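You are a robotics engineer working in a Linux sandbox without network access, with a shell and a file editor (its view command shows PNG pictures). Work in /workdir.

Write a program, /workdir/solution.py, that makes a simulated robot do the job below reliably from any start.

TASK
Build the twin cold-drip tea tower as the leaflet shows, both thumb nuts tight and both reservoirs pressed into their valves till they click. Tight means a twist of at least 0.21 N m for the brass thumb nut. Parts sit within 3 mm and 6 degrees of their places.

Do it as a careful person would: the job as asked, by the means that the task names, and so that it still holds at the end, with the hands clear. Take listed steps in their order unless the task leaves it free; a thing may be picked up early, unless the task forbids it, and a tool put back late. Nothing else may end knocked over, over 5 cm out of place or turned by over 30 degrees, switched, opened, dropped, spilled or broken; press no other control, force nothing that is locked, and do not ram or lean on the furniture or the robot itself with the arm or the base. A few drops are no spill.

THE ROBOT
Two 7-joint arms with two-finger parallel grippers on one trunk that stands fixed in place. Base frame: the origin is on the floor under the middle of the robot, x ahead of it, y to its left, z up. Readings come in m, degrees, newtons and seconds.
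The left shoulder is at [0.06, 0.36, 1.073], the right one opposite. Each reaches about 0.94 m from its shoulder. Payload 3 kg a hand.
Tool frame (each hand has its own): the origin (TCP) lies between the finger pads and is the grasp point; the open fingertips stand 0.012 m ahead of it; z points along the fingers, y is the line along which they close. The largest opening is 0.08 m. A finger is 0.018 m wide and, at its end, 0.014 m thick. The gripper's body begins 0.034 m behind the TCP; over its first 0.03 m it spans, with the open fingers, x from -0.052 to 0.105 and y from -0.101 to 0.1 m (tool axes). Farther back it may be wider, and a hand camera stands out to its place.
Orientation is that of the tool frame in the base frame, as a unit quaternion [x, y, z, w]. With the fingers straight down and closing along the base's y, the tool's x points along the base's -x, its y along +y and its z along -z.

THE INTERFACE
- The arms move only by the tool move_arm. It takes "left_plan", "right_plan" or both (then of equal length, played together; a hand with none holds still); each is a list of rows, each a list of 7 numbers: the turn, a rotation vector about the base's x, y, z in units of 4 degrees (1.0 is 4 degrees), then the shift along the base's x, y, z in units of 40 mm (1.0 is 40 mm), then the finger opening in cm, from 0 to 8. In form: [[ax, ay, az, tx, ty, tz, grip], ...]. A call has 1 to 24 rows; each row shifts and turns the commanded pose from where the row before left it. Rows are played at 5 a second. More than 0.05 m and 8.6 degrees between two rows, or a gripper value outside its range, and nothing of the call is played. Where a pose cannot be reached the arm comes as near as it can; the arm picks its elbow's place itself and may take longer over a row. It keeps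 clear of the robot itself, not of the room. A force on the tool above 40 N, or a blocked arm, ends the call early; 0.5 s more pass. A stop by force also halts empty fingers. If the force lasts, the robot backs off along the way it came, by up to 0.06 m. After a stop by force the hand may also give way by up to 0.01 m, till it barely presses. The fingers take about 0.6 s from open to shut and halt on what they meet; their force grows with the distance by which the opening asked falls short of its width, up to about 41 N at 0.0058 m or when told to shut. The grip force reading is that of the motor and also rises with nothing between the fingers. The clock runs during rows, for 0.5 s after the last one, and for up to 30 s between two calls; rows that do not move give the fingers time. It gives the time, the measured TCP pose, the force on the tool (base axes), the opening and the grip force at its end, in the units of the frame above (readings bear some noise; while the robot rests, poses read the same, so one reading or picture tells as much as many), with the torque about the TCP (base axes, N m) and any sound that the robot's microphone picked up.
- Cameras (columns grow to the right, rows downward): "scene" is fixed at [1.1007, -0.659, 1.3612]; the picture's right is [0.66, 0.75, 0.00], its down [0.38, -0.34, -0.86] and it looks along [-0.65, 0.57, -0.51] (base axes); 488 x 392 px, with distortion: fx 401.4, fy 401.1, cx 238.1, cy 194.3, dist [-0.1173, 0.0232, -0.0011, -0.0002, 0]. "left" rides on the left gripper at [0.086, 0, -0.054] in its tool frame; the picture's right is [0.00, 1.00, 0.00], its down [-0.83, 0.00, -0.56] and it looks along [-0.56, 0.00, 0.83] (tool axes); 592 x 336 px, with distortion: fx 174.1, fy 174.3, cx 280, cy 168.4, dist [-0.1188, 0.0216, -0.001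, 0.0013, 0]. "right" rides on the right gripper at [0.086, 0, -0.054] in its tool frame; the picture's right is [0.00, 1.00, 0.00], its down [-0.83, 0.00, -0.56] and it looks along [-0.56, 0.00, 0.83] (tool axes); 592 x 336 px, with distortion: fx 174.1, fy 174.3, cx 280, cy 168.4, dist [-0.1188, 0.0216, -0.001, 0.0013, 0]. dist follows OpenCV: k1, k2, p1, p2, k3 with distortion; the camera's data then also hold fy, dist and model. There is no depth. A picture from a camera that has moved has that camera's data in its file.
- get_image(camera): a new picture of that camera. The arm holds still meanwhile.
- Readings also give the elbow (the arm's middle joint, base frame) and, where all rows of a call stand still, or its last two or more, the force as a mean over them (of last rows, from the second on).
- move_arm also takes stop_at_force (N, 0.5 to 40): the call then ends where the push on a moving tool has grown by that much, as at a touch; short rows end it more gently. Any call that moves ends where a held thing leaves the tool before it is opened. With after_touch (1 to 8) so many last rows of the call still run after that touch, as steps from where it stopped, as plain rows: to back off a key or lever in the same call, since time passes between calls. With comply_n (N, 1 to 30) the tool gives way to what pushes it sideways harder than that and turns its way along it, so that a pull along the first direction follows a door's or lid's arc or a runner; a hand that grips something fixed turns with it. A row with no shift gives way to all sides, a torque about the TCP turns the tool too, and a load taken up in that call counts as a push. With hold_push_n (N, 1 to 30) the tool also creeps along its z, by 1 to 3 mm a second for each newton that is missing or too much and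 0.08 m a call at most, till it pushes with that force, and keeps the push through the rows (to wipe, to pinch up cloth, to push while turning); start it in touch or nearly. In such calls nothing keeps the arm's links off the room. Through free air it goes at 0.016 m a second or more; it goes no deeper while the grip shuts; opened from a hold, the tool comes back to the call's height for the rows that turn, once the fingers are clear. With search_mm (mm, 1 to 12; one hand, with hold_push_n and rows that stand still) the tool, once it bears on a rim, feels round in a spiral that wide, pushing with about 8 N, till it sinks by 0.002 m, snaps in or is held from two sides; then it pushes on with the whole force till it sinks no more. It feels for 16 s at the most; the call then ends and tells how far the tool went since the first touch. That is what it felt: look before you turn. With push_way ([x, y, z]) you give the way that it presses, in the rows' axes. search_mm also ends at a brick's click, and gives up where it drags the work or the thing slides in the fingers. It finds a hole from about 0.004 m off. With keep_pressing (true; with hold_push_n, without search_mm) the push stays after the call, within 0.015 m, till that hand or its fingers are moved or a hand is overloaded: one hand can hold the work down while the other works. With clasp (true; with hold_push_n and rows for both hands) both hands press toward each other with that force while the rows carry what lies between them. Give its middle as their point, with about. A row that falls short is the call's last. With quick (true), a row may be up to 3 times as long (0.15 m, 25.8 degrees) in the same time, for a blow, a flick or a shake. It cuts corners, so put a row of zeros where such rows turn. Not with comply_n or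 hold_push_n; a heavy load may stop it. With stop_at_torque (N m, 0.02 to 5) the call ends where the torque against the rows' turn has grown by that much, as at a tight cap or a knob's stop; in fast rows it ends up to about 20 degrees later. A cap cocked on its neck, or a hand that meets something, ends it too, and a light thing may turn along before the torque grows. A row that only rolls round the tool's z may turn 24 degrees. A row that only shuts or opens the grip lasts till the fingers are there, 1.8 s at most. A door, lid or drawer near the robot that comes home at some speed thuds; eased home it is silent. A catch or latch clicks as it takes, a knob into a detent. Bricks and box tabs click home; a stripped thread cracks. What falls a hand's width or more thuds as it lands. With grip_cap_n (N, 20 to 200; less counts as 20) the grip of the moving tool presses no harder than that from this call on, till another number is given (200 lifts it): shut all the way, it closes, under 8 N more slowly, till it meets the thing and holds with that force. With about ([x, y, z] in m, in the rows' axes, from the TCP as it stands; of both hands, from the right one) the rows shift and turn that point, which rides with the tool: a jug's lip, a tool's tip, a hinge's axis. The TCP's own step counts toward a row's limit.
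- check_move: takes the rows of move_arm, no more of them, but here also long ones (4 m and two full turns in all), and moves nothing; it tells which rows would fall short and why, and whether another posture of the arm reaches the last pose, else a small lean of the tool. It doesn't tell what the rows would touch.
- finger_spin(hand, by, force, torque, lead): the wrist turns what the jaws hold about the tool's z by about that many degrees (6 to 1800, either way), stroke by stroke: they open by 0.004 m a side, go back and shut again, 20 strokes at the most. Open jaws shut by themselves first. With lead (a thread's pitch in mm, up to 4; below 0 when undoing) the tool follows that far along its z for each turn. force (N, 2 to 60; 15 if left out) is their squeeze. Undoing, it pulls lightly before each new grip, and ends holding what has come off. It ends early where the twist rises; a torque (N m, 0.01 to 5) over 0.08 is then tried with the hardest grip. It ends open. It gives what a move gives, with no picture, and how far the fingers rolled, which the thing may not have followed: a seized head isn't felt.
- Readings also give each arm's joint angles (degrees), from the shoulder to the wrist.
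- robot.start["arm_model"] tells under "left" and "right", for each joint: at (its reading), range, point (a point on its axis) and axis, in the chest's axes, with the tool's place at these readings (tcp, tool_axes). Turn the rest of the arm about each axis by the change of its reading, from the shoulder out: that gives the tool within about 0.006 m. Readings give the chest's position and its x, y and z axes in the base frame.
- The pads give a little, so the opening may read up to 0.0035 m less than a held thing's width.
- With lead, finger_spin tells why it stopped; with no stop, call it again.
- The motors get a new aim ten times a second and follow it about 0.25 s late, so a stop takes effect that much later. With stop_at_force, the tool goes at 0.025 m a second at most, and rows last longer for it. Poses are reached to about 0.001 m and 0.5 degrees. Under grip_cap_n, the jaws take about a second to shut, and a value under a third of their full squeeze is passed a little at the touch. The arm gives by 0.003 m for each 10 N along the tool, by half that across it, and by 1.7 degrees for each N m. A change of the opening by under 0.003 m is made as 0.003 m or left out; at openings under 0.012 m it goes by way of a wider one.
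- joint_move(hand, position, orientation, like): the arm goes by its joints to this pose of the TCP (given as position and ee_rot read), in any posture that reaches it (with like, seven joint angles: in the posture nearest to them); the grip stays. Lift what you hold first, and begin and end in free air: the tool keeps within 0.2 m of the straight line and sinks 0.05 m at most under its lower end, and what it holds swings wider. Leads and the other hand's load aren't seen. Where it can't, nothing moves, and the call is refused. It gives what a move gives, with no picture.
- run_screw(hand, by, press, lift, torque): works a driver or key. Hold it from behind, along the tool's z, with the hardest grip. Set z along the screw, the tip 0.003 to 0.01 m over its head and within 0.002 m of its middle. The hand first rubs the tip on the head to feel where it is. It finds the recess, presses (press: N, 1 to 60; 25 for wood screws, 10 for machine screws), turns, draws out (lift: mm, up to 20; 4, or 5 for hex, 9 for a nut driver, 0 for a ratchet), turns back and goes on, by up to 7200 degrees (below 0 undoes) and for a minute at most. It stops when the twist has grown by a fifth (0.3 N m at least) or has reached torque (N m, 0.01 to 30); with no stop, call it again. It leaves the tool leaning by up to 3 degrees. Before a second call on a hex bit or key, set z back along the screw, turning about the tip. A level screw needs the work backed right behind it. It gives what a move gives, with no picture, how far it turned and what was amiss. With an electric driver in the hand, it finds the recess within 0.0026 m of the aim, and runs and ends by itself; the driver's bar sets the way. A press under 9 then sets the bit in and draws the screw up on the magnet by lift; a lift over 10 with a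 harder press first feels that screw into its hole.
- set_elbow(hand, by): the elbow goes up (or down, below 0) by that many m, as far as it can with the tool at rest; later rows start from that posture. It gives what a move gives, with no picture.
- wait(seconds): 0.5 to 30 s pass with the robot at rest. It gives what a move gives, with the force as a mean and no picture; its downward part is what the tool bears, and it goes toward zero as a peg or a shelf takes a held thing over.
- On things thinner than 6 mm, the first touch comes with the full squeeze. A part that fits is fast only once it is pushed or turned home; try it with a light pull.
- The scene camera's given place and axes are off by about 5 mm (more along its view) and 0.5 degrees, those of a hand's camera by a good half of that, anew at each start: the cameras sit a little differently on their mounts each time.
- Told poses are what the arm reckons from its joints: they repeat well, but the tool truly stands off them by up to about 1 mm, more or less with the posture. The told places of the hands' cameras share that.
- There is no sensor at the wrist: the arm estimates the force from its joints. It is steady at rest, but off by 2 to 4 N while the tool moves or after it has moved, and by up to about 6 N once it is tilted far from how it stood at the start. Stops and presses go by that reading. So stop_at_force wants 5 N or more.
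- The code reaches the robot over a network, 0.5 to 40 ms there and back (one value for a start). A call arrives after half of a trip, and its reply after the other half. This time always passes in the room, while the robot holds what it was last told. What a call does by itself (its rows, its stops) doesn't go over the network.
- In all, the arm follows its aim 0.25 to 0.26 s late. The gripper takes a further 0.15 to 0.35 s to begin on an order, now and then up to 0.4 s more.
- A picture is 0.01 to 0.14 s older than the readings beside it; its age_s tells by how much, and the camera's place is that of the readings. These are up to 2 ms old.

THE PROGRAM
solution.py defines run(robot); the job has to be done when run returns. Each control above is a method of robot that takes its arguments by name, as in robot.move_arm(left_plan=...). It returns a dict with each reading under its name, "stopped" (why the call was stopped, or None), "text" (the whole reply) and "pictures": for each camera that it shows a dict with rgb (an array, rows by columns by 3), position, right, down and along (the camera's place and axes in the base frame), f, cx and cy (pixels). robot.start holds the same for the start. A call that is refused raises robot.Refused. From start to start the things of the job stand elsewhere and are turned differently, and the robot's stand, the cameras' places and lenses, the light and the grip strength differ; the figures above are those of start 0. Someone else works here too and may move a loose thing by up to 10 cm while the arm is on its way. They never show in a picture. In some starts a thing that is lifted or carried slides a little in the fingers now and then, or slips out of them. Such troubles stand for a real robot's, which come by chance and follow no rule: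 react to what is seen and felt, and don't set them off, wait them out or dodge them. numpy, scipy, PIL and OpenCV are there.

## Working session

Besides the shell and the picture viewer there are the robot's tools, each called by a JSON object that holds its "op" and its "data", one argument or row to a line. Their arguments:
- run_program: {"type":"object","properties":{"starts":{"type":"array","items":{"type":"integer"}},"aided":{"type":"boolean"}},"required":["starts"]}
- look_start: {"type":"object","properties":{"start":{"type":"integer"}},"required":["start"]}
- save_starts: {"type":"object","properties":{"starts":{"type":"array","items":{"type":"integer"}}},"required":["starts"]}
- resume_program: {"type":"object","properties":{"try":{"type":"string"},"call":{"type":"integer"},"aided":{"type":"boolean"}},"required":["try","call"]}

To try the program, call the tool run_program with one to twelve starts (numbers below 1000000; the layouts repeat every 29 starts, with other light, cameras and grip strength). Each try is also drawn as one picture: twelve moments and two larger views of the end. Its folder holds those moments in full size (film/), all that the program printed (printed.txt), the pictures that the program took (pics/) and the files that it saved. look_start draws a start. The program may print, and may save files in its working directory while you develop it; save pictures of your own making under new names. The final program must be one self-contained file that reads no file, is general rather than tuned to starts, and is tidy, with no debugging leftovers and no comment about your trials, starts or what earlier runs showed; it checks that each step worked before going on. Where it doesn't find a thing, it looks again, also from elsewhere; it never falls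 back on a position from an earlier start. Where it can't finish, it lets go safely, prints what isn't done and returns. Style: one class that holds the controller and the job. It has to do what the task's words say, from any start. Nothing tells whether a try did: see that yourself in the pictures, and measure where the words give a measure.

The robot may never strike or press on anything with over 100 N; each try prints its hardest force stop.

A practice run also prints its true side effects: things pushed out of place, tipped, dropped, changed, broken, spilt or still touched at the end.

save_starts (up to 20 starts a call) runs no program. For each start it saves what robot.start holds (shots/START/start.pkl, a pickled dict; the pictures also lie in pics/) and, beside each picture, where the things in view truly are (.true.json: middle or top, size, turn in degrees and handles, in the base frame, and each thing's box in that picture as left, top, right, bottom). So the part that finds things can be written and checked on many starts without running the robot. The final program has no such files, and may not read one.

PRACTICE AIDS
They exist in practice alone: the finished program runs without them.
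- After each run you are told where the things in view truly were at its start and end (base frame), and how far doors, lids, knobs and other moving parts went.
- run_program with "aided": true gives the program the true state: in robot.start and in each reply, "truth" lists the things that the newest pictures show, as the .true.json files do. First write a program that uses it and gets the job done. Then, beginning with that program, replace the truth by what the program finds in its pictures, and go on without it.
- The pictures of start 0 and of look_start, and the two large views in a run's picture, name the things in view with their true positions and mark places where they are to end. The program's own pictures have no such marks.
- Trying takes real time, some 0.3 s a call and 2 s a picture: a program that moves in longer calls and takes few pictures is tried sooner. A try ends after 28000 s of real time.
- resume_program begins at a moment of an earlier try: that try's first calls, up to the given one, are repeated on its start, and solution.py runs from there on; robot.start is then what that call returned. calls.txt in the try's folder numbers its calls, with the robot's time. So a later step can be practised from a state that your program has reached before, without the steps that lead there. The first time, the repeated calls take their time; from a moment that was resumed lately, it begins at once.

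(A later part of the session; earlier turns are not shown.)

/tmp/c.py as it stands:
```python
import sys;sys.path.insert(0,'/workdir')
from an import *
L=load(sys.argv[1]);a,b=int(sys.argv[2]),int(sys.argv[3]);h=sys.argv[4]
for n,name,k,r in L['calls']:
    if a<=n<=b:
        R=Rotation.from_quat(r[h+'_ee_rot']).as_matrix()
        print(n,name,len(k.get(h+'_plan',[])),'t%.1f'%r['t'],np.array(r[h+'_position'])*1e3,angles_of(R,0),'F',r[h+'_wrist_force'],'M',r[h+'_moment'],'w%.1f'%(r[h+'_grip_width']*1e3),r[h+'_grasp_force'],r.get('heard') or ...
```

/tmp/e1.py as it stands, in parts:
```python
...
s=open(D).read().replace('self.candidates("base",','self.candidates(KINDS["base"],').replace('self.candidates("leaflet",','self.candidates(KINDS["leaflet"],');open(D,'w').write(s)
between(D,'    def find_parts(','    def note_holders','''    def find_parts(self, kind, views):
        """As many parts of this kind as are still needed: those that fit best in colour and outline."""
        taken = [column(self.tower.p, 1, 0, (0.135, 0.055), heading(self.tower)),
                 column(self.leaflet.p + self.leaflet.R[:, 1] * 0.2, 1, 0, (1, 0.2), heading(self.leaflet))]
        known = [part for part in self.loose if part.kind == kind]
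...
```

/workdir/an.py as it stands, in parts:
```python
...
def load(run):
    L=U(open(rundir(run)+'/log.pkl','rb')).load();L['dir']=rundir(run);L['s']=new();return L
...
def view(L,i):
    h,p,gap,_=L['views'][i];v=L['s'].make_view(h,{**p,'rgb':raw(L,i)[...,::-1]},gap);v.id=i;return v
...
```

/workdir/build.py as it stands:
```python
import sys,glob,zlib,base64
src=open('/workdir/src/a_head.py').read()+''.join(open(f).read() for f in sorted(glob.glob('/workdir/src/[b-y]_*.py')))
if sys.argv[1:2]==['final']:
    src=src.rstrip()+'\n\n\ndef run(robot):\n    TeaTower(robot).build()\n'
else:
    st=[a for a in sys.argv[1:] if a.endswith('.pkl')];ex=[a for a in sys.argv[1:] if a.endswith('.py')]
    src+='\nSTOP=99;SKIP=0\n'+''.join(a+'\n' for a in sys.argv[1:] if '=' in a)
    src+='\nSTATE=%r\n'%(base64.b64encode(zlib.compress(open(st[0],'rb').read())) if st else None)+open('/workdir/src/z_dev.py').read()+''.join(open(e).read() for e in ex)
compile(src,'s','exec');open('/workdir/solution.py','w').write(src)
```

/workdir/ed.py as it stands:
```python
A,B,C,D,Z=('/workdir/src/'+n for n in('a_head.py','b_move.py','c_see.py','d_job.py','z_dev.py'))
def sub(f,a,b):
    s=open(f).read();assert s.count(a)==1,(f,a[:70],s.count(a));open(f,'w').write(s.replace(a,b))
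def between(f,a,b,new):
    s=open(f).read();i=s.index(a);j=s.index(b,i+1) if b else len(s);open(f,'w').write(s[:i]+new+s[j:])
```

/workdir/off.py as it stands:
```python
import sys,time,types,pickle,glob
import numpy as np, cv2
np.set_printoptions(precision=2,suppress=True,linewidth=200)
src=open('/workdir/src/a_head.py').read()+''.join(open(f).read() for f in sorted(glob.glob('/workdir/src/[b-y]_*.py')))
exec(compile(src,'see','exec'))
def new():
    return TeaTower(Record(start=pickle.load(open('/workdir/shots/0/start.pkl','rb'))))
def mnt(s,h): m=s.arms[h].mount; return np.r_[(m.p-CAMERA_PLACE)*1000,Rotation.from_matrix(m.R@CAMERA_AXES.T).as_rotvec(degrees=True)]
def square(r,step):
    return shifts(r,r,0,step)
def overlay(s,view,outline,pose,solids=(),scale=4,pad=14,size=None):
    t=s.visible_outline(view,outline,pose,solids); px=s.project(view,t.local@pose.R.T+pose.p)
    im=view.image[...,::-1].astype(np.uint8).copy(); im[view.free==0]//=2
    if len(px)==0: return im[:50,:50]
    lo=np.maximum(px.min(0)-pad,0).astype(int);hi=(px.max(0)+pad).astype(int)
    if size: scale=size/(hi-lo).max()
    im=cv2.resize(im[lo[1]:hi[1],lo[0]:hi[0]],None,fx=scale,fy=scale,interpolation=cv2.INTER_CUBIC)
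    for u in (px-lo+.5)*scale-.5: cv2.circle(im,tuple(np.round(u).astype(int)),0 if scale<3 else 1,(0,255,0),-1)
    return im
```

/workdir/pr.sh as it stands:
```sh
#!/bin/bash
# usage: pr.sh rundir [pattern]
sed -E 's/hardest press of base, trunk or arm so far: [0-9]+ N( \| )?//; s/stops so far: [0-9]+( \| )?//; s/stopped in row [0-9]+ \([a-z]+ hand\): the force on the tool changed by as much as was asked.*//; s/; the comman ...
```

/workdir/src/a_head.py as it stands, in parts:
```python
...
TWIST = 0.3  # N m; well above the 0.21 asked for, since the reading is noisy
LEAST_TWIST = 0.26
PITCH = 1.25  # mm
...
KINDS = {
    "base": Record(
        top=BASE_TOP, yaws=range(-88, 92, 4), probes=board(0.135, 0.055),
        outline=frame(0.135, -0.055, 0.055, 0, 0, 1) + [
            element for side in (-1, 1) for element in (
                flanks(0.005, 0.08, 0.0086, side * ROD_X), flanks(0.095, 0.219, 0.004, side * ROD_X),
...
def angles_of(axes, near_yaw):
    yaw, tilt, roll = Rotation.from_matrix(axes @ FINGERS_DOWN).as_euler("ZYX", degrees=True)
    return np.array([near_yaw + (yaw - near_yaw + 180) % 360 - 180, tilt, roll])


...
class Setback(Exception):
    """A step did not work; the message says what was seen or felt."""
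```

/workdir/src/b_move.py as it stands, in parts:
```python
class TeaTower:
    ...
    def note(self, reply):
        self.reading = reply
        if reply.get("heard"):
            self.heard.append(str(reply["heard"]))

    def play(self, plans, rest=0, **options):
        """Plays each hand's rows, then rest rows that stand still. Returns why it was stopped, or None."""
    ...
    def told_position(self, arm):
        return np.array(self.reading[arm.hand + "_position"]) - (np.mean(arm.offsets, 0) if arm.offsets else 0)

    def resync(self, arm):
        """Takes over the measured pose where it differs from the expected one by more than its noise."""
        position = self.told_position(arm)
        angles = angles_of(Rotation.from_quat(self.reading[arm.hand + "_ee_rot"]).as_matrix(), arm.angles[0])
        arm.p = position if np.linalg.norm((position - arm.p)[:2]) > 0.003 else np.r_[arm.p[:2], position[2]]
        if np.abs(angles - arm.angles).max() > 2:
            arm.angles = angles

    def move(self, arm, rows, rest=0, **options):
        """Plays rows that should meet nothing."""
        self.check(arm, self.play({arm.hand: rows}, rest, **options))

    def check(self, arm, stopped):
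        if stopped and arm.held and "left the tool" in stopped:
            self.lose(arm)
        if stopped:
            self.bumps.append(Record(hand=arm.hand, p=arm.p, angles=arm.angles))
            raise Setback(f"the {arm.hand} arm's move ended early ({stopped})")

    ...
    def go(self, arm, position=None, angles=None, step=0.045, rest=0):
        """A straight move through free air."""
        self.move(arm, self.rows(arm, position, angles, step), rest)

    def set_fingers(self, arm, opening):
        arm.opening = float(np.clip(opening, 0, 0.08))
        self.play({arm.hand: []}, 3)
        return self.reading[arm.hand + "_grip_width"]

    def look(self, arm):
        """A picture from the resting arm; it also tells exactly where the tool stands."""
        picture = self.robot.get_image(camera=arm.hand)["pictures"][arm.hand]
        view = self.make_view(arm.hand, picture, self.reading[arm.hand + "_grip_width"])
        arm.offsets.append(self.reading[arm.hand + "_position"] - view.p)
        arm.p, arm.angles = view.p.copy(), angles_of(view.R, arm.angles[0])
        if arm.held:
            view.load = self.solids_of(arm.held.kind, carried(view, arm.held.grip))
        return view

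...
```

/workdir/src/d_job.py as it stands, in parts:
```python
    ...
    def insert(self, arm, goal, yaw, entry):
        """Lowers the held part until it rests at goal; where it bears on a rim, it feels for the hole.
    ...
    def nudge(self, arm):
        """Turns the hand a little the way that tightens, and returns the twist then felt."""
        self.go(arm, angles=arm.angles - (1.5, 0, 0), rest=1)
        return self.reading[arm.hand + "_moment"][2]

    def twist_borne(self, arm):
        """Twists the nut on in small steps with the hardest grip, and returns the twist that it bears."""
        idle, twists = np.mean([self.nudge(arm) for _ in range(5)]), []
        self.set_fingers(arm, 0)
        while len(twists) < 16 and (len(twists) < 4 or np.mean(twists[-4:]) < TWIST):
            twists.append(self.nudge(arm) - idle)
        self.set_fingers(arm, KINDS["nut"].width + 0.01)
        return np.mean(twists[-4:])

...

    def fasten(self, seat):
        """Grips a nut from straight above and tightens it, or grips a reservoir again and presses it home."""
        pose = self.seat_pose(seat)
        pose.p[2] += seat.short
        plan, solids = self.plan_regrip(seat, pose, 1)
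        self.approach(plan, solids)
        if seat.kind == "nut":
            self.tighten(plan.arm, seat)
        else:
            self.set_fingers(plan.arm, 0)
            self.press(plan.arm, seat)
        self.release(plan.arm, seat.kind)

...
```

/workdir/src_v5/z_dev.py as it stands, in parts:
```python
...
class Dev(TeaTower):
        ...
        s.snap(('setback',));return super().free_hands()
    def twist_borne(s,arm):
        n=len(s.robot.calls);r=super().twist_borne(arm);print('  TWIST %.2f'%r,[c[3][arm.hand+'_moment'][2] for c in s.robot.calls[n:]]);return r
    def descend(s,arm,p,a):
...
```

```bash
cd /workdir; python - <<'EOF'
import sys;sys.path.insert(0,'/workdir')
from an import *
for r in ('021_start32','022_start34','023_start37','024_start62','024_start41'):
    L=load(r);E=[];D=[]
    for l in L['log']:
        if l['what']=='look' and 'joints' in l:
            h=L['views'][l['id']][0];j=l['joints'];est=(1 if h=='left' else -1)*(j[6]-j[0]-j[2])
            E.append((round(l['got'][1][0]-est),l['id'],l['by']));D.append((round(np.linalg.norm(l['sent'][0]-l['got'][0])*1e3,1),round(np.abs(l['sent'][1]-l['got'][1]).max(),1),l['id'],l['by']))
    print(r,sorted(E)[:3],sorted(E)[-3:],[e for e in E if abs(e[0])>50][:40]);print('   ',sorted(D)[-12:],sorted(D,key=lambda d:d[1])[-8:])
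EOF
W=200 ./pr.sh 024_start41 | awk '/TAKE #1140/,/TAKE #1173/'
```

```text
021_start32 [(-114, 392, 'insert'), (-82, 408, 'approach'), (-82, 410, 'take')] [(21, 384, 'fit_in'), (39, 381, 'view_seat'), (40, 379, 'view_seat')] [(-114, 392, 'insert'), (-74, 405, 'approach'), (-82, 408, 'approach'), (-82, 410, 'take'), (-58, 437, 'insert')]
    [(np.float64(2.3), np.float64(1.1), 552, 'insert'), (np.float64(2.4), np.float64(0.1), 449, 'insert'), (np.float64(2.6), np.float64(0.4), 471, 'insert'), (np.float64(2.6), np.float64(2.3), 528, 'fit_in'), (np.float64(2.7), np.float64(0.1), 392, 'insert'), (np.float64(3.0), np.float64(5.1), 463, 'insert'), (np.float64(3.4), np.float64(2.4), 467, 'insert'), (np.float64(4.0), np.float64(0.3), 475, 'insert'), (np.float64(5.6), np.float64(2.0), 453, 'insert'), (np.float64(6.6), np.float64(0.5), 459, 'set_down'), (np.float64(7.6), np.float64(0.4), 592, 'sweep'), (np.float64(77.1), np.float64(8.1), 135, 'insert')] [(np.float64(1.1), np.float64(1.2), 441, 'insert'), (np.float64(0.1), np.float64(1.6), 540, 'insert'), (np.float64(5.6), np.float64(2.0), 453, 'insert'), (np.float64(2.6), np.float64(2.3), 528, 'fit_in'), (np.float64(3.4), np.float64(2.4), 467, 'insert'), (np.float64(3.0), np.float64(5.1), 463, 'insert'), (np.float64(1.3), np.float64(5.4), 536, 'insert'), (np.float64(77.1), np.float64(8.1), 135, 'insert')]
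022_start34 [(-25, 553, 'view_seat'), (-24, 551, 'view_seat'), (-23, 416, 'view_seat')] [(11, 42, 'approach'), (11, 44, 'grip'), (13, 32, 'calibrate')] []
    [(np.float64(1.6), np.float64(0.1), 138, 'sweep'), (np.float64(1.6), np.float64(0.1), 557, 'fit_in'), (np.float64(1.6), np.float64(0.6), 129, 'set_down'), (np.float64(1.8), np.float64(0.1), 422, 'fit_in'), (np.float64(1.8), np.float64(0.2), 465, 'fit_in'), (np.float64(1.8), np.float64(0.3), 4, 'sweep'), (np.float64(1.9), np.float64(0.4), 732, 'approach'), (np.float64(2.0), np.float64(0.1), 52, 'fit_in'), (np.float64(2.1), np.float64(0.1), 343, 'approach'), (np.float64(2.2), np.float64(0.2), 93, 'sweep'), (np.float64(2.7), np.float64(0.1), 706, 'approach'), (np.float64(3.2), np.float64(1.3), 82, 'set_down')] [(np.float64(0.8), np.float64(0.5), 384, 'view_seat'), (np.float64(0.2), np.float64(0.5), 581, 'tighten'), (np.float64(1.6), np.float64(0.6), 129, 'set_down'), (np.float64(1.2), np.float64(0.6), 433, 'insert'), (np.float64(1.0), np.float64(0.6), 606, 'view_seat'), (np.float64(0.8), np.float64(0.6), 677, 'approach'), (np.float64(0.4), np.float64(0.7), 523, 'tighten'), (np.float64(3.2), np.float64(1.3), 82, 'set_down')]
023_start37 [(-63, 72, 'topple'), (-16, 43, 'approach'), (-16, 45, 'grip')] [(7, 67, 'grip'), (12, 31, 'calibrate'), (16, 115, 'topple')] [(-63, 72, 'topple')]
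    [(np.float64(1.2), np.float64(0.2), 104, 'approach'), (np.float64(1.2), np.float64(0.5), 40, 'approach'), (np.float64(1.3), np.float64(0.1), 147, 'sweep'), (np.float64(1.3), np.float64(0.2), 3, 'sweep'), (np.float64(1.4), np.float64(0.2), 20, 'calibrate'), (np.float64(1.5), np.float64(0.2), 102, 'approach'), (np.float64(1.5), np.float64(0.2), 130, 'sweep'), (np.float64(1.5), np.float64(0.3), 51, 'topple'), (np.float64(1.7), np.float64(0.4), 38, 'approach'), (np.float64(1.8), np.float64(0.2), 60, 'approach'), (np.float64(1.8), np.float64(0.2), 125, 'sweep'), (np.float64(1.9), np.float64(0.4), 27, 'calibrate')] [(np.float64(0.6), np.float64(0.3), 127, 'sweep'), (np.float64(0.8), np.float64(0.4), 24, 'calibrate'), (np.float64(1.9), np.float64(0.4), 27, 'calibrate'), (np.float64(1.7), np.float64(0.4), 38, 'approach'), (np.float64(1.0), np.float64(0.4), 82, 'approach'), (np.float64(0.3), np.float64(0.4), 109, 'grip'), (np.float64(1.2), np.float64(0.5), 40, 'approach'), (np.float64(0.4), np.float64(0.5), 65, 'approach')]
024_start62 [(-22, 365, 'approach'), (-22, 367, 'grip'), (-20, 362, 'approach')] [(18, 84, 'inspect'), (19, 76, 'fit_in'), (20, 78, 'fit_in')] []
    [(np.float64(1.3), np.float64(0.2), 386, 'approach'), (np.float64(1.3), np.float64(0.2), 552, 'approach'), (np.float64(1.4), np.float64(0.1), 27, 'calibrate'), (np.float64(1.4), np.float64(0.3), 775, 'view_seat'), (np.float64(1.5), np.float64(0.1), 286, 'approach'), (np.float64(1.6), np.float64(0.2), 500, 'approach'), (np.float64(1.6), np.float64(0.3), 195, 'approach'), (np.float64(1.8), np.float64(0.2), 646, 'fit_in'), (np.float64(1.8), np.float64(0.3), 371, 'view_seat'), (np.float64(2.0), np.float64(0.2), 2, 'sweep'), (np.float64(2.2), np.float64(0.2), 3, 'sweep'), (np.float64(2.4), np.float64(0.2), 550, 'approach')]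 [(np.float64(0.9), np.float64(0.4), 736, 'inspect'), (np.float64(0.5), np.float64(0.5), 281, 'inspect'), (np.float64(0.3), np.float64(0.5), 395, 'tighten'), (np.float64(0.6), np.float64(0.5), 686, 'approach'), (np.float64(0.7), np.float64(0.5), 724, 'view_seat'), (np.float64(0.5), np.float64(0.5), 786, 'inspect'), (np.float64(0.9), np.float64(0.7), 585, 'tighten'), (np.float64(0.5), np.float64(0.9), 764, 'approach')]
024_start41 [(-35, 876, 'approach'), (-35, 878, 'grip'), (-34, 873, 'approach')] [(378, 709, 'approach'), (378, 711, 'approach'), (379, 552, 'approach')] [(355, 442, 'tighten'), (354, 444, 'tighten'), (357, 446, 'tighten'), (357, 471, 'tighten'), (356, 496, 'tighten'), (355, 521, 'tighten'), (373, 550, 'approach'), (379, 552, 'approach'), (371, 555, 'approach'), (371, 557, 'tighten'), (371, 582, 'tighten'), (371, 607, 'tighten'), (371, 632, 'tighten'), (371, 657, 'tighten'), (371, 682, 'tighten'), (378, 709, 'approach'), (378, 711, 'approach'), (371, 714, 'approach'), (371, 716, 'tighten'), (371, 741, 'tighten'), (371, 766, 'tighten'), (371, 791, 'tighten'), (371, 816, 'tighten'), (371, 841, 'tighten')]
    [(np.float64(1.4), np.float64(0.1), 442, 'tighten'), (np.float64(1.5), np.float64(0.1), 93, 'approach'), (np.float64(1.6), np.float64(0.2), 4, 'sweep'), (np.float64(1.6), np.float64(0.4), 1177, 'approach'), (np.float64(2.3), np.float64(0.4), 223, 'approach'), (np.float64(2.4), np.float64(0.2), 1166, 'insert'), (np.float64(42.5), np.float64(105.7), 552, 'approach'), (np.float64(43.5), np.float64(105.2), 711, 'approach'), (np.float64(52.7), np.float64(105.6), 555, 'approach'), (np.float64(53.6), np.float64(105.2), 714, 'approach'), (np.float64(57.2), np.float64(105.2), 709, 'approach'), (np.float64(57.2), np.float64(105.7), 550, 'approach')] [(np.float64(0.4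), np.float64(0.5), 1152, 'grip'), (np.float64(0.5), np.float64(0.5), 1188, 'view_seat'), (np.float64(57.2), np.float64(105.2), 709, 'approach'), (np.float64(43.5), np.float64(105.2), 711, 'approach'), (np.float64(53.6), np.float64(105.2), 714, 'approach'), (np.float64(52.7), np.float64(105.6), 555, 'approach'), (np.float64(57.2), np.float64(105.7), 550, 'approach'), (np.float64(42.5), np.float64(105.7), 552, 'approach')]
TAKE #1140 t1949 real4145 reservoir right [ 339. -163.  823.] tilt 0 along 0 aside 0 roll 0 yaws 35 33 gap 25.0 
   untwist #1143 right [14.3, -40.5, 18.3, 150.9, 12.5, 68.7, -11.6] -> [28.5, -38.7, 5.9, 151.1, 4.1, 67.5, -3.8] [-0.0611, -0.416, 1.3709]
     approach.locate #1145 p [ 339.1 -163.   823. ] d [-0.1  0.2  0.3] [-0.01 -0.01  0.  ] q0.84 n135
     is_there     #1145 p [ 339.  -163.   823.2] d [-0.1 -0.   0.2] [-0.01 -0.01 -0.  ] q0.85 n138
     approach.locate #1147 p [ 338.8 -162.9  823.2] d [-0.3  0.1  0.3] [-0.01  0.01 -0.  ] q0.81 n344
     is_there     #1147 p [ 338.6 -163.   823.6] d [-0.3 -0.1  0.3] [-0.  0. -0.] q0.82 n219
   lower #1149 844.2->814.2 at 814.1  F [1.5, 0.4, 0.7] M [-0.19, 0.14, 0.04] w76.2
     is_there     #1150 p [ 338.5 -163.1  823.6] d [-0.4 -0.2  0.3] [-0.01  0.   -0.  ] q0.84 n196
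   fingers 0.0 -> 55.0 gf 29.8
     grip         #1152 p [ 0.8  0.1 -9.3] d [ 0.1  0.1 -0.1] [-0.    0.05 -0.  ] q0.75 n118
   lower #1153 814.1->849.1 at 849.2  F [2.2, -1.0, -2.4] M [0.08, 0.15, -0.01] w55.0
 FIT #1153 reservoir -0.042
     check_grip   #1156 p [ 0.8  0.1 -9.3] d [-0. -0. -0.] [0.   0.01 0.  ] q0.34 n51
     check_grip   #1156 p [-1.  -0.  -7.2] d [-1.8 -0.1  2. ] [ 0.02 -3.6  -0.  ] q0.51 n81
   !SLID #1156 [-1.  -0.  -7.2] tilt 3.8 w54.2
     find_tower   #1156 p [543.9 -73.  766.6] d [-0.9  1.6  0.6] [-0.01  0.01  0.11] q0.85 n234
     aim          #1156 p [501.9 -73.1 988.5] d [-0.  -0.7  0. ] [-0.  0.  0.] q0.71 n42
     check_grip   #1159 p [-1.   0.  -7.2] d [0. 0. 0.] [-0.  0. -0.] q0.39 n63
     check_grip   #1159 p [-0.2  0.1 -7.5] d [ 0.8  0.1 -0.2] [-0.    0.83 -0.  ] q0.55 n87
   !SLID #1159 [-0.2  0.1 -7.5] tilt 1.0 w54.2
     aim          #1159 p [501.9 -73.1 989.3] d [-0.  -0.7  0.8] [-0.  0.  0.] q0.76 n59
     check_grip   #1161 p [-0.2  0.1 -7.5] d [ 0.  0. -0.] [ 0.  0. -0.] q0.60 n93
     check_grip   #1161 p [-0.1  0.1 -7.6] d [ 0.2  0.  -0.1] [ 0.02  0.07 -0.  ] q0.60 n95
   grip #1161 [-0.2  0.1 -7.5] tilt 0.2 w54.2
     aim          #1161 p [501.9 -73.1 989.2] d [-0.  -0.7  0.7] [-0.  0.  0.] q0.79 n72
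   home 1049.1
   lower #1163 1065.1->1041.1 at 1061.0 TOUCH F [2.1, -0.2, -0.9] M [-0.04, 0.08, -0.01] w54.2
   #1165 move_arm: the right tool went since the first touch: [0.0017, 0.0016, -0.0116] | stopped in row 2 (right hand): it sank and bears again, or is held from two sides
     check_grip   #1166 p [-0.2  0.1 -7.5] d [ 0.  0. -0.] [0. 0. 0.] q0.43 n67
     check_grip   #1166 p [ 0.7  0.1 -7.9] d [ 1.  -0.  -0.5] [ 0.01 -1.97  0.  ] q0.67 n104
   !SLID #1166 [ 0.7  0.1 -7.9] tilt 2.0 w54.0
   lower #1168 1050.1->1036.5 at 1049.9 TOUCH F [1.7, -1.1, -0.2] M [0.12, 0.18, -0.07] w54.0
   !goal moved [4.05 3.23 0.  ]
   #1169 move_arm: heard: snap | 
   lower #1169 1049.9->1029.9 at 1047.6 TOUCH F [2.1, -1.3, -1.8] M [0.14, 0.03, -0.03] w54.0
   fingers 66.0 -> 65.9 gf 0.0
     inspect      #1173 p [ 505.1  -70.4 1055.9] d [-0.8 -0.5 -0.6] [0.   0.01 0.  ] q0.46 n110
TAKE #1173 t1998 real4314 lid left [445. 247. 767.] tilt 0 along 0 aside 0 roll 0 yaws -48 -44 gap 10.0 
```

```bash
cd /workdir; cat > /tmp/e5.py <<'EOF'
import sys;sys.path.insert(0,'/workdir')
from ed import *
sub(B,'''    def resync(self, arm):
        """Takes over the measured pose where it differs from the expected one by more than its noise."""
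        position = self.told_position(arm)
        angles = angles_of(Rotation.from_quat(self.reading[arm.hand + "_ee_rot"]).as_matrix(), arm.angles[0])
''','''    def told_angles(self, arm, axes=None):
        """The tool's angles; the joints tell how far round the wrist is wound."""
        joints = self.reading[arm.hand + "_joint angles"]
        axes = Rotation.from_quat(self.reading[arm.hand + "_ee_rot"]).as_matrix() if axes is None else axes
        return angles_of(axes, arm.side * (joints[6] - joints[0] - joints[2]))

    def resync(self, arm):
        """Takes over the measured pose where it differs from the expected one by more than its noise."""
        position, angles = self.told_position(arm), self.told_angles(arm)
''')
sub(B,'''        self.check(arm, self.play({arm.hand: rows}, rest, **options))
''','''        self.check(arm, self.play({arm.hand: rows}, rest, **options))
        if np.linalg.norm(self.told_position(arm) - arm.p) > 0.015 or np.abs(self.told_angles(arm) - arm.angles).max() > 8:
            self.resync(arm)
            self.check(arm, "it fell short")
''')
sub(B,"view.p.copy(), angles_of(view.R, arm.angles[0])","view.p.copy(), self.told_angles(arm, view.R)")
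between(D,'    def twist_borne(','    def fasten(','''    def twist_borne(self, arm, yaw):
        """Grips the nut by the flats that the open fingers face, twists it on, and returns the twist that it bears.

        The wrist first unwinds by half turns to near this yaw.
        """
        flats = yaw + (arm.angles[0] - yaw + 90) % 180 - 90
        self.set_fingers(arm, KINDS["nut"].width + 0.02)
        self.go(arm, angles=(flats + 9, 0, 0))
        idle, twists, most = np.mean([self.nudge(arm) for _ in range(5)]), [], 0.0
        self.set_fingers(arm, 0)
        while len(twists) < 8 and most < TWIST:
            twists.append(self.nudge(arm) - idle)
            most = max(most, sum(twists[-2:]) / 2)
        self.set_fingers(arm, KINDS["nut"].width + 0.01)
        return most

    def tighten(self, arm, seat):
        """Runs the nut between the fingers down its thread until it is tight."""
        yaw = arm.angles[0]
        for _ in range(5):
            height = arm.p[2]
            self.note(self.robot.finger_spin(hand=arm.hand, by=1800, force=25, torque=TWIST, lead=PITCH))
            stopped, arm.opening = self.reading["stopped"], self.reading[arm.hand + "_grip_width"]
            self.resync(arm)
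            self.look(arm)
            seat.short = max(0.0, seat.short - height + arm.p[2])
            if stopped and "twist" not in stopped:
                raise Setback(f"turning the nut ended early ({stopped})")
            if stopped or height - arm.p[2] < 0.001:
                seat.fast = self.twist_borne(arm, yaw) > LEAST_TWIST
            if seat.fast or arm.p[2] < seat.top - 0.004:
                return

''')
sub(A,"LEAST_TWIST = 0.26","LEAST_TWIST = 0.24")
sub(Z,'''    def twist_borne(s,arm):
        n=len(s.robot.calls);r=super().twist_borne(arm);print('  TWIST %.2f'%r,[c[3][arm.hand+'_moment'][2] for c in s.robot.calls[n:]]);return r''',
'''    def twist_borne(s,arm,yaw):
        n=len(s.robot.calls);r=super().twist_borne(arm,yaw);print('  TWIST %.2f'%r,[c[3][arm.hand+'_moment'][2] for c in s.robot.calls[n:]],[round(1e3*c[3][arm.hand+'_grip_width'],1) for c in s.robot.calls[n+7:]]);return r''')
EOF
python /tmp/e5.py; grep -h "finger_spin" runs/0*/printed.txt | sed -E 's/.*stopped: //' | grep -v "fingers rolled" | sort | uniq -c; grep -h "finger_spin" runs/0*/printed.txt | grep -v stopped| head; python /tmp/c.py 024_start62 390 398 right | cut -c1-200; python /tmp/c.py 024_start41 901 909 right | cut -c1-200
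```

```text
     12 the jaws are shut, and hold nothing
     26 the twist at the wrist rose to the torque asked for
   #383 finger_spin: fingers rolled: 360.0 | strokes: 4
   #385 finger_spin: fingers rolled: 720.0 | strokes: 6
   #387 finger_spin: fingers rolled: 720.0 | strokes: 6
   #393 finger_spin: fingers rolled: 720.0 | strokes: 6
   #395 finger_spin: fingers rolled: 720.0 | strokes: 7
   #382 finger_spin: fingers rolled: 1040.0 | strokes: 7
   #384 finger_spin: fingers rolled: 900.0 | strokes: 6
   #452 finger_spin: fingers rolled: 1000.0 | strokes: 7
   #454 finger_spin: fingers rolled: 900.0 | strokes: 6
   #456 finger_spin: fingers rolled: 459.0 | strokes: 7
390 move_arm 6 t566.9 [411.  -61.4 997.6] [40.35 -0.01  0.36] F [0.3, 1.5, 1.1] M [0.14, -0.18, 0.11] w49.4 0.0  
392 finger_spin 0 t632.0 [409.7 -61.7 993.6] [-59.9    0.     0.92] F [-0.4, 1.7, 1.5] M [-0.12, -0.14, -0.09] w44.3 0.0  
394 finger_spin 0 t696.5 [410.  -62.  989.6] [-60.41   0.15   0.71] F [1.8, -0.3, 1.5] M [0.0, 0.1, 0.07] w44.3 0.1  
396 finger_spin 0 t734.1 [410.  -61.7 988.4] [50.42 -0.82 -0.13] F [0.3, 1.0, 1.1] M [-0.1, -0.05, 0.12] w43.5 0.0  the twist at the wrist rose to the torque asked for
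398 move_arm 2 t735.1 [410.  -61.7 988.4] [49.03 -0.82 -0.12] F [0.5, 1.6, 1.0] M [-0.19, 0.07, 0.0] w43.5 0.0  
901 move_arm 7 t1408.6 [656.8 -74.1 997.9] [25.65 -0.22 -0.05] F [1.5, -0.1, 0.2] M [0.03, 0.08, -0.02] w49.1 0.1  
903 finger_spin 0 t1475.8 [656.3 -74.5 994.2] [-74.79  -0.09   0.07] F [0.8, -0.2, -0.7] M [-0.05, 0.08, 0.01] w45.4 0.1  
905 finger_spin 0 t1540.1 [656.3 -75.2 990.6] [-75.21  -0.16  -0.02] F [1.3, 0.4, 0.8] M [-0.13, 0.12, -0.08] w44.3 0.1  
907 finger_spin 0 t1577.9 [656.7 -74.7 989. ] [21.32 -0.58  0.01] F [0.7, 1.7, 0.3] M [-0.24, 0.04, -0.09] w44.5 0.1  the twist at the wrist rose to the torque asked for
909 move_arm 2 t1578.9 [656.7 -74.8 988.9] [19.92 -0.58  0.01] F [2.1, 0.3, 0.1] M [0.02, 0.14, -0.06] w44.5 0.1  
```

```bash
cd /workdir; python build.py
```

```text
(no output)
```

{"op": "run_program", "data": {
  "starts": [45,61],
  "aided": true
}}

```text
start 45: the program ran to its end; ended at 1271 s after 653 calls; force stops 0; side effects: none; picture: runs/025_start45/film.png
truly, at the start (base frame, m): tower base middle [0.61, -0.066, 0.865], turned 0.0 degrees; tower shelf middle [0.723, 0.164, 0.759], turned 6.0 degrees; glass beaker middle [0.494, -0.183, 0.773], turned 15.0 degrees; amber brew glass middle [0.636, 0.066, 0.791], turned 2.0 degrees; white filter middle [0.572, -0.176, 0.772], turned -112.0 degrees; brass spacer middle [0.803, -0.038, 0.786], turned -8.0 degrees; black drip valve middle [0.546, 0.063, 0.77], turned 2.0 degrees; wooden lid middle [0.404, 0.062, 0.754], turned -21.0 degrees; tower shelf middle [0.714, 0.25, 0.759], turned 6.0 degrees; glass beaker middle [0.903, -0.092, 0.773], turned 155.0 degrees; amber brew glass middle [0.722, 0.056, 0.791], turned -6.0 degrees;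 white filter middle [0.716, -0.167, 0.772], turned 0.0 degrees; brass spacer middle [0.877, -0.006, 0.786], turned 4.0 degrees; black drip valve middle [0.812, 0.046, 0.77], turned -6.0 degrees; wooden lid middle [0.417, 0.172, 0.754], turned -112.0 degrees; brass thumb nut middle [0.625, -0.244, 0.748], turned -156.0 degrees
truly, at the end (base frame, m): tower base middle [0.61, -0.066, 0.865], turned 0.0 degrees; tower shelf middle [0.611, -0.066, 0.859], turned 0.0 degrees; glass beaker middle [0.567, -0.066, 0.794], turned 71.0 degrees; amber brew glass middle [0.569, -0.066, 0.882], turned 2.0 degrees; white filter middle [0.653, -0.066, 0.904], turned -142.0 degrees; brass spacer middle [0.498, -0.065, 0.913], turned -37.0 degrees; black drip valve middle [0.652, -0.067, 0.968], turned -12.0 degrees; wooden lid middle [0.652, -0.067, 1.063], turned -44.0 degrees; tower shelf middle [0.61, -0.066, 0.966], turned 0.0 degrees; glass beaker middle [0.652, -0.067, 0.794], turned -172.0 degrees; amber brew glass middle [0.653, -0.067, 0.882], turned 10.0 degrees; white filter middle [0.568, -0.065, 0.904], turned -24.0 degrees; brass spacer middle [0.722, -0.066, 0.913], turned 10.0 degrees; black drip valve middle [0.568, -0.066, 0.968], turned 3.0 degrees; wooden lid middle [0.568, -0.066, 1.063], turned -125.0 degrees; brass thumb nut middle [0.498, -0.066, 0.982], turned -169.0 degrees
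457
   home 1075.0
   lower #621 1086.0->1063.0 at 1075.4 TOUCH F [-1.5, -0.6, 3.8] M [0.13, -0.17, 0.13] w14.8
   fingers 25.0 -> 24.7 gf 0.1
     inspect      #625 p [ 653.8  -67.  1074.8] d [ 0.6 -0.4 -0.7] [-0.  0. -0.] q0.60 n99
TAKE #625 t1230 real2489 lid left [418. 172. 767.] tilt 8 along 0 aside 0 roll 0 yaws -28 -40 gap 10.5 
     approach.locate #629 p [417.8 171.8 766.4] d [-0.4 -0.3 -0.6] [ 0. -0.  0.] q0.77 n68
     is_there     #629 p [417.9 171.8 765.9] d [ 0.1 -0.1 -0.5] [ 0. -0.  0.] q0.77 n68
     approach.locate #631 p [418.4 172.1 766.7] d [0.6 0.3 0.3] [ 0.01 -0.   -0.  ] q0.63 n171
     is_there     #631 p [418.6 172.1 766.5] d [ 0.2  0.  -0.2] [0.01 0.   0.  ] q0.65 n113
   lower #633 797.8->767.8 at 768.1  F [-1.1, 0.0, 0.5] M [-0.14, -0.3, 0.07] w35.0
     is_there     #634 p [418.5 172.3 766.4] d [ 0.2  0.2 -0.3] [0.01 0.01 0.  ] q0.65 n107
   fingers 0.0 -> 14.4 gf 32.2
     grip         #636 p [0.3 0.2 1.5] d [0.  0.2 0.1] [0.01 0.03 0.  ] q0.67 n92
   lower #637 768.0->803.0 at 802.7  F [-2.0, 0.5, 0.5] M [-0.2, -0.31, 0.02] w14.4
 FIT #637 lid -0.042
     check_grip   #640 p [0.3 0.2 1.4] d [-0. -0. -0.] [ 0. -0.  0.] q0.83 n111
     check_grip   #640 p [0.2 0.1 1.5] d [-0.1 -0.   0. ] [ 0.   -0.27  0.  ] q0.83 n109
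   grip #640 [0.3 0.2 1.5] tilt 0.2 w14.4 true-belief [ 1.3 -1.2 -1.7] tilt 0
     find_tower   #640 p [611.1 -65.8 766.2] d [-0.2  0.8  0.2] [ 0.   -0.01 -0.57] q0.74 n309
     aim          #640 p [ 569.   -65.6 1055.9] d [-0.1  0.1  0.4] [ 0. -0.  0.] q0.92 n180
     check_grip   #643 p [0.3 0.1 1.5] d [-0. -0. -0.] [ 0. -0.  0.] q0.80 n107
     check_grip   #643 p [0.3 0.1 1.5] d [ 0. -0.  0.] [ 0.   -0.34  0.  ] q0.81 n108
   grip #643 [0.3 0.2 1.5] tilt 0.0 w14.4 true-belief [ 1.2 -0.5 -1.6] tilt 0
     aim          #643 p [ 569.   -65.6 1055.7] d [-0.1  0.   0.2] [ 0. -0.  0.] q0.81 n266
     check_grip   #645 p [0.3 0.2 1.5] d [-0.  0. -0.] [-0. -0.  0.] q0.72 n96
     check_grip   #645 p [0.3 0.2 1.5] d [ 0. -0.  0.] [ 0.   -0.32  0.  ] q0.73 n97
   grip #645 [0.3 0.2 1.5] tilt 0.0 w14.4 true-belief [ 0.7 -1.  -1.4] tilt 0
     aim          #645 p [ 569.   -65.6 1055.8] d [-0.1  0.1  0.3] [ 0.   -0.01  0.  ] q0.76 n337
   home 1076.9
   lower #647 1087.9->1064.9 at 1076.7 TOUCH F [-0.6, -0.2, 1.0] M [-0.01, -0.42, 0.05] w14.4
   fingers 25.0 -> 24.7 gf 0.0
     inspect      #651 p [ 569.1  -65.5 1075.4] d [ 0.1  0.2 -0.1] [ 0.    0.01 -0.  ] q0.70 n107
The tower is built.
END #653 t1270 real2546 filled 18

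start 61: the program ran to its end; ended at 1304 s after 672 calls; force stops 0; side effects: none; picture: runs/025_start61/film.png
truly, at the start (base frame, m): tower base middle [0.604, -0.081, 0.865], turned 175.0 degrees; tower shelf middle [0.674, 0.181, 0.759], turned 2.0 degrees; glass beaker middle [0.392, -0.177, 0.773], turned -53.0 degrees; amber brew glass middle [0.602, 0.044, 0.791], turned -5.0 degrees; white filter middle [0.563, -0.19, 0.772], turned 10.0 degrees; brass spacer middle [0.8, -0.026, 0.786], turned 10.0 degrees; black drip valve middle [0.512, 0.052, 0.77], turned -5.0 degrees; wooden lid middle [0.389, 0.029, 0.754], turned -67.0 degrees; tower shelf middle [0.671, 0.267, 0.759], turned 2.0 degrees; glass beaker middle [0.875, 0.062, 0.773], turned -168.0 degrees; amber brew glass middle [0.698, 0.035, 0.791], turned 7.0 degrees; white filter middle [0.708, -0.222, 0.772], turned 46.0 degrees; brass spacer middle [0.884, -0.016, 0.786], turned -37.0 degrees; black drip valve middle [0.787, 0.046, 0.77], turned 7.0 degrees; wooden lid middle [0.485, 0.168, 0.754], turned 79.0 degrees; brass thumb nut middle [0.884, -0.154, 0.748], turned -67.0 degrees
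truly, at the end (base frame, m): tower base middle [0.604, -0.081, 0.865], turned 175.0 degrees; tower shelf middle [0.604, -0.081, 0.859], turned -5.0 degrees; glass beaker middle [0.562, -0.077, 0.794], turned -60.0 degrees; amber brew glass middle [0.563, -0.078, 0.882], turned 8.0 degrees; white filter middle [0.645, -0.086, 0.904], turned -16.0 degrees; brass spacer middle [0.493, -0.07, 0.913], turned -27.0 degrees; black drip valve middle [0.646, -0.086, 0.968], turned 4.0 degrees; wooden lid middle [0.645, -0.086, 1.063], turned -59.0 degrees; tower shelf middle [0.604, -0.082, 0.966], turned -5.0 degrees; glass beaker middle [0.646, -0.085, 0.794], turned -162.0 degrees; amber brew glass middle [0.646, -0.086, 0.882], turned 20.0 degrees; white filter middle [0.562, -0.078, 0.904], turned 36.0 degrees; brass spacer middle [0.716, -0.092, 0.913], turned -35.0 degrees; black drip valve middle [0.561, -0.077, 0.968], turned -6.0 degrees; wooden lid middle [0.562, -0.077, 1.063], turned 62.0 degrees; brass thumb nut middle [0.493, -0.071, 0.982], turned -3.0 degrees
075.8] d [ 0.6 -0.7  0.3] [-0.    0.01  0.  ] q0.83 n130
TAKE #644 t1267 real2652 lid left [387.  30. 768.] tilt 0 along 0 aside 0 roll 0 yaws -45 -37 gap 10.0 
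   untwist #646 left [23.2, -17.2, 20.1, 130.0, 6.6, 65.7, -5.6] -> [38.3, -16.0, 6.3, 129.8, 2.1, 66.2, -1.9] [0.048, 0.3579, 1.399]
     approach.locate #648 p [387.9  29.8 767.3] d [ 0.4  0.  -0.4] [ 0.  0. -0.] q0.73 n75
     is_there     #648 p [388.   29.7 766.9] d [ 0.1 -0.1 -0.3] [ 0.  0. -0.] q0.73 n75
     approach.locate #650 p [387.9  29.7 767.5] d [-0.  -0.1  0.2] [0.   0.01 0.  ] q0.75 n210
     is_there     #650 p [388.1  29.4 767.2] d [ 0.2 -0.3 -0.3] [0.01 0.01 0.  ] q0.80 n142
   lower #652 797.5->767.5 at 767.0  F [0.7, -0.8, 3.5] M [0.17, 0.12, -0.04] w34.7
     is_there     #653 p [387.8  30.1 768.2] d [-0.1  0.4  0.7] [-0.   -0.01 -0.  ] q0.67 n108
   fingers 0.0 -> 14.6 gf 30.0
     grip         #655 p [-0.   0.2 -0.9] d [-0.   0.2 -0.4] [-0.01 -0.06 -0.  ] q0.64 n90
   lower #656 767.0->802.0 at 802.0  F [2.1, -1.6, -0.4] M [0.29, 0.21, -0.1] w14.6
 FIT #656 lid 0.042
     check_grip   #659 p [-0.1  0.2 -0.9] d [-0. -0.  0.] [-0. -0.  0.] q0.64 n83
     check_grip   #659 p [ 0.1  0.2 -1.1] d [ 0.1 -0.  -0.2] [-0.   -1.52  0.  ] q0.72 n94
   grip #659 [-0.   0.2 -0.9] tilt 0.3 w14.6 true-belief [-1.4  0.3  0.3] tilt 0
     find_tower   #659 p [603.1 -80.8 766.6] d [ 0.7 -0.2  0.6] [ 0.01  0.01 -0.43] q0.68 n333
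     aim          #659 p [ 644.7  -85.7 1056.8] d [-0.1 -0.6  1.3] [ 0.01  0.01 -0.  ] q0.86 n180
     check_grip   #662 p [-0.   0.2 -0.9] d [-0. -0.  0.] [-0. -0.  0.] q0.67 n88
     check_grip   #662 p [ 0.   0.2 -1. ] d [ 0.1 -0.  -0.1] [-0.   -1.48  0.  ] q0.74 n97
   grip #662 [-0.   0.2 -0.9] tilt 0.3 w14.6 true-belief [-1.4  0.4  0.4] tilt 0
     aim          #662 p [ 644.7  -85.5 1057.1] d [-0.2 -0.5  1.6] [ 0.    0.02 -0.  ] q0.84 n311
     check_grip   #664 p [-0.   0.2 -0.9] d [-0.  0.  0.] [-0. -0.  0.] q0.72 n93
     check_grip   #664 p [1.3 0.2 7.6] d [ 1.3 -0.1  8.5] [ 0.   -2.25  0.  ] q0.50 n68
   grip #664 [-0.   0.2 -0.9] tilt 0.3 w14.6 true-belief [-0.8  0.5 -0.3] tilt 0
     aim          #664 p [ 644.5  -85.4 1057.5] d [-0.4 -0.4  2. ] [-0.01  0.02 -0.  ] q0.83 n437
   home 1074.6
   lower #666 1085.6->1062.6 at 1076.1 TOUCH F [0.8, -1.4, 2.9] M [0.18, 0.11, 0.02] w14.6
   fingers 25.0 -> 24.5 gf 0.0
     inspect      #670 p [ 644.5  -85.7 1075.5] d [ 0.  -0.3  0. ] [0.   0.01 0.  ] q0.79 n129
The tower is built.
END #672 t1304 real2713 filled 18
```

```bash
cd /workdir; for r in 025_start45 025_start61; do echo == $r; ./pr.sh $r 'TAKE.*(beaker|spot|shelf)|Setback|!|TWIST|NUT|thread|guarded|#[0-9]+ [a-z_]+:'; done
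```

```text
== 025_start45
TAKE #34 t44 real77 beaker right [ 495. -183.  806.] tilt 24 along 0 aside 0 roll 0 yaws -18 38 gap 18.2 
TAKE #60 t93 real153 beaker right [904. -92. 805.] tilt -46 along -4 aside 0 roll 0 yaws 58 90 gap 0.7 
TAKE #88 t143 real218 shelf left [724. 165. 767.] tilt 0 along 45 aside 0 roll 0 yaws 6 0 gap 4.9 
   thread #118 rows 2 z 1006.8  F [-0.6, -0.9, -0.6] M [0.0, -0.17, 0.03]
   thread #119 rows 24 z 999.3  F [-0.3, 1.2, -0.9] M [-0.08, -0.12, 0.09]
   thread #121 rows 1 z 999.9  F [0.8, -0.3, -0.9] M [-0.06, -0.1, -0.05]
   thread #122 rows 5 z 990.6  F [-1.1, -1.2, -1.3] M [0.0, -0.14, 0.07]
   thread #123 rows 24 z 983.6  F [-0.9, -1.2, -2.3] M [0.02, -0.14, 0.17]
   thread #125 rows 1 z 983.9  F [-1.0, -1.2, -0.4] M [0.04, -0.09, 0.16]
  !TRUTH #197 filter [0.793, -0.196, 0.772] tilt 0 off 82
Setback: the filter is not where it was.
   !SLID #260 [ 1.4 -0.3  0.4] tilt 0.1 w11.0 true-belief [0.2 0.7 2.1] tilt 1
   guarded descent #281 3.8s
   !SLID #328 [4.7 0.3 1.8] tilt 3.0 w17.5 true-belief [-1.3 -0.9  1.7] tilt 0
   #336 move_arm: the left tool went since the first touch: [-0.0025, 0.0018, -0.0752]
   !goal moved [-3.59  2.12  0.  ]
TAKE #343 t527 real1068 shelf left [715. 250. 767.] tilt 0 along -45 aside 0 roll 0 yaws 6 -0 gap 4.5 
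   thread #371 rows 2 z 1006.4  F [-0.5, -1.1, -0.9] M [0.1, -0.03, 0.01]
   thread #372 rows 24 z 999.5  F [-1.0, 1.5, -2.2] M [-0.03, -0.21, 0.15]
   thread #374 rows 1 z 999.9  F [-0.2, 0.2, -1.7] M [0.06, 0.06, 0.13]
   thread #375 rows 5 z 990.9  F [-1.2, -0.4, -1.2] M [0.01, -0.14, 0.02]
   thread #376 rows 24 z 983.5  F [-0.6, 0.8, -0.4] M [0.01, -0.1, 0.08]
   thread #378 rows 1 z 983.0  F [-1.3, 0.0, -0.6] M [0.08, -0.23, -0.05]
   #419 finger_spin: fingers rolled: 990.0 | strokes: 7
   #421 finger_spin: fingers rolled: 900.0 | strokes: 6
   #423 finger_spin: fingers rolled: 307.0 | strokes: 4 | stopped: the twist at the wrist rose to the torque asked for
  TWIST 0.38 [0.08, 0.01, 0.19, 0.01, 0.06, 0.08, -0.01, 0.06, 0.52, 0.37, 0.11] [28.1, 28.1, 28.1, 39.1]
  NUT short 0.5 z 989.7 True
   !SLID #454 [-1.3  0.4  2.5] tilt 0.8 w29.3 true-belief [246.4 140.4 -16.1] tilt 0
   #473 finger_spin: fingers rolled: 1010.0 | strokes: 7
   #475 finger_spin: fingers rolled: 890.0 | strokes: 6
   #477 finger_spin: fingers rolled: 286.0 | strokes: 4 | stopped: the twist at the wrist rose to the torque asked for
  TWIST 0.44 [0.1, -0.27, -0.07, -0.08, 0.11, -0.05, -0.02, 0.12, 0.49, 0.34, 0.11] [29.3, 29.3, 29.3, 39.1]
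  NUT short 2.1 z 991.0 True
   #569 move_arm: heard: snap | 
   #596 move_arm: heard: snap
== 025_start61
TAKE #34 t43 real88 beaker right [ 390. -177.  806.] tilt 24 along 0 aside 0 roll 0 yaws 41 34 gap 18.3 
TAKE #59 t98 real153 beaker left [872.  63. 806.] tilt -40 along 0 aside 0 roll 0 yaws -40 -33 gap 6.7 
   guarded descent #80 3.5s
TAKE #89 t142 real228 shelf left [672. 181. 767.] tilt 0 along 25 aside 0 roll 0 yaws 2 -5 gap 5.0 
   thread #117 rows 2 z 1006.4  F [0.0, -0.9, 1.0] M [0.15, -0.04, 0.08]
   thread #118 rows 24 z 999.3  F [-1.6, -0.6, 1.6] M [0.12, -0.22, -0.06]
   thread #120 rows 1 z 999.0  F [-0.8, -0.7, 1.3] M [0.16, -0.16, -0.07]
   thread #121 rows 5 z 991.0  F [1.0, -0.6, 1.9] M [0.04, -0.02, -0.08]
   thread #122 rows 24 z 983.3  F [1.3, -0.2, -0.3] M [0.12, 0.06, -0.15]
   thread #124 rows 1 z 984.3  F [0.2, -1.8, -0.2] M [0.08, 0.05, -0.2]
TAKE #188 t302 real599 reservoir right [ 802. -130.  822.] tilt 24 along 0 aside 0 roll 0 yaws -79 37 gap 13.9 spot [601.  45. 843.]
TAKE #209 t347 real707 nut right [ 882. -153.  757.] tilt -32 along 0 aside 0 roll 0 yaws 58 149 gap 3.5 spot [ 380. -180.  757.]
   !SLID #227 [ 7.9  0.1 10.9] tilt 6.0 w29.2 true-belief [-7.7 -0.3 -7.7] tilt 0
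   !SLID #338 [2.4 0.  2.5] tilt 1.5 w17.0 true-belief [-2.1  0.   3.1] tilt 1
   #351 move_arm: the left tool went since the first touch: [-0.0021, 0.0009, -0.0705] | stopped in row 2 (left hand): it sank and bears again, or is held from two sides
   !SLID #352 [3.6 0.4 2.2] tilt 2.3 w17.0 true-belief [-2.2 -0.2  2.6] tilt 0
   !goal moved [-0.45  0.33  0.  ]
TAKE #358 t570 real1213 shelf left [670. 267. 767.] tilt 16 along -5 aside -11 roll 6 yaws 2 -5 gap 4.2 
  !TRUTH #369 shelf [0.671, 0.256, 0.759] tilt 0 off 11
   thread #386 rows 2 z 1010.2  F [0.3, -2.1, 1.3] M [0.34, 0.05, -0.05]
   thread #387 rows 24 z 1003.2  F [-0.2, -0.1, 1.9] M [0.35, -0.13, 0.08]
   thread #389 rows 1 z 1003.5  F [-0.5, -1.0, 1.2] M [0.41, -0.14, -0.05]
   thread #390 rows 5 z 994.5  F [0.7, -1.6, 3.1] M [0.4, -0.05, -0.06]
   thread #391 rows 24 z 987.8  F [0.7, -0.8, 1.0] M [0.33, -0.08, 0.14]
   thread #393 rows 1 z 987.6  F [0.5, 0.9, 0.9] M [0.32, -0.08, 0.17]
   #436 finger_spin: fingers rolled: 990.0 | strokes: 7
   #438 finger_spin: fingers rolled: 900.0 | strokes: 6
   #440 finger_spin: fingers rolled: 307.0 | strokes: 4 | stopped: the twist at the wrist rose to the torque asked for
  TWIST 0.32 [-0.07, -0.06, -0.04, 0.01, 0.03, -0.06, -0.02, 0.08, 0.3, 0.3, -0.07] [28.2, 28.2, 28.2, 39.4]
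  NUT short 1.3 z 991.0 True
   #490 finger_spin: fingers rolled: 1010.0 | strokes: 7
   #492 finger_spin: fingers rolled: 900.0 | strokes: 6
   #494 finger_spin: fingers rolled: 297.0 | strokes: 4 | stopped: the twist at the wrist rose to the torque asked for
  TWIST 0.45 [-0.29, -0.01, -0.02, -0.08, -0.01, -0.06, -0.03, -0.08, 0.34, 0.47, -0.01] [28.2, 28.2, 28.2, 39.4]
  NUT short 0.0 z 989.4 True
   #533 move_arm: the left tool went since the first touch: [-0.0017, 0.0017, 0.0002] | stopped in row 2 (left hand): it sank and bears again, or is held from two sides
   !goal moved [-1.55  1.47  0.  ]
   #589 move_arm: heard: snap | 
   #615 move_arm: heard: snap
```

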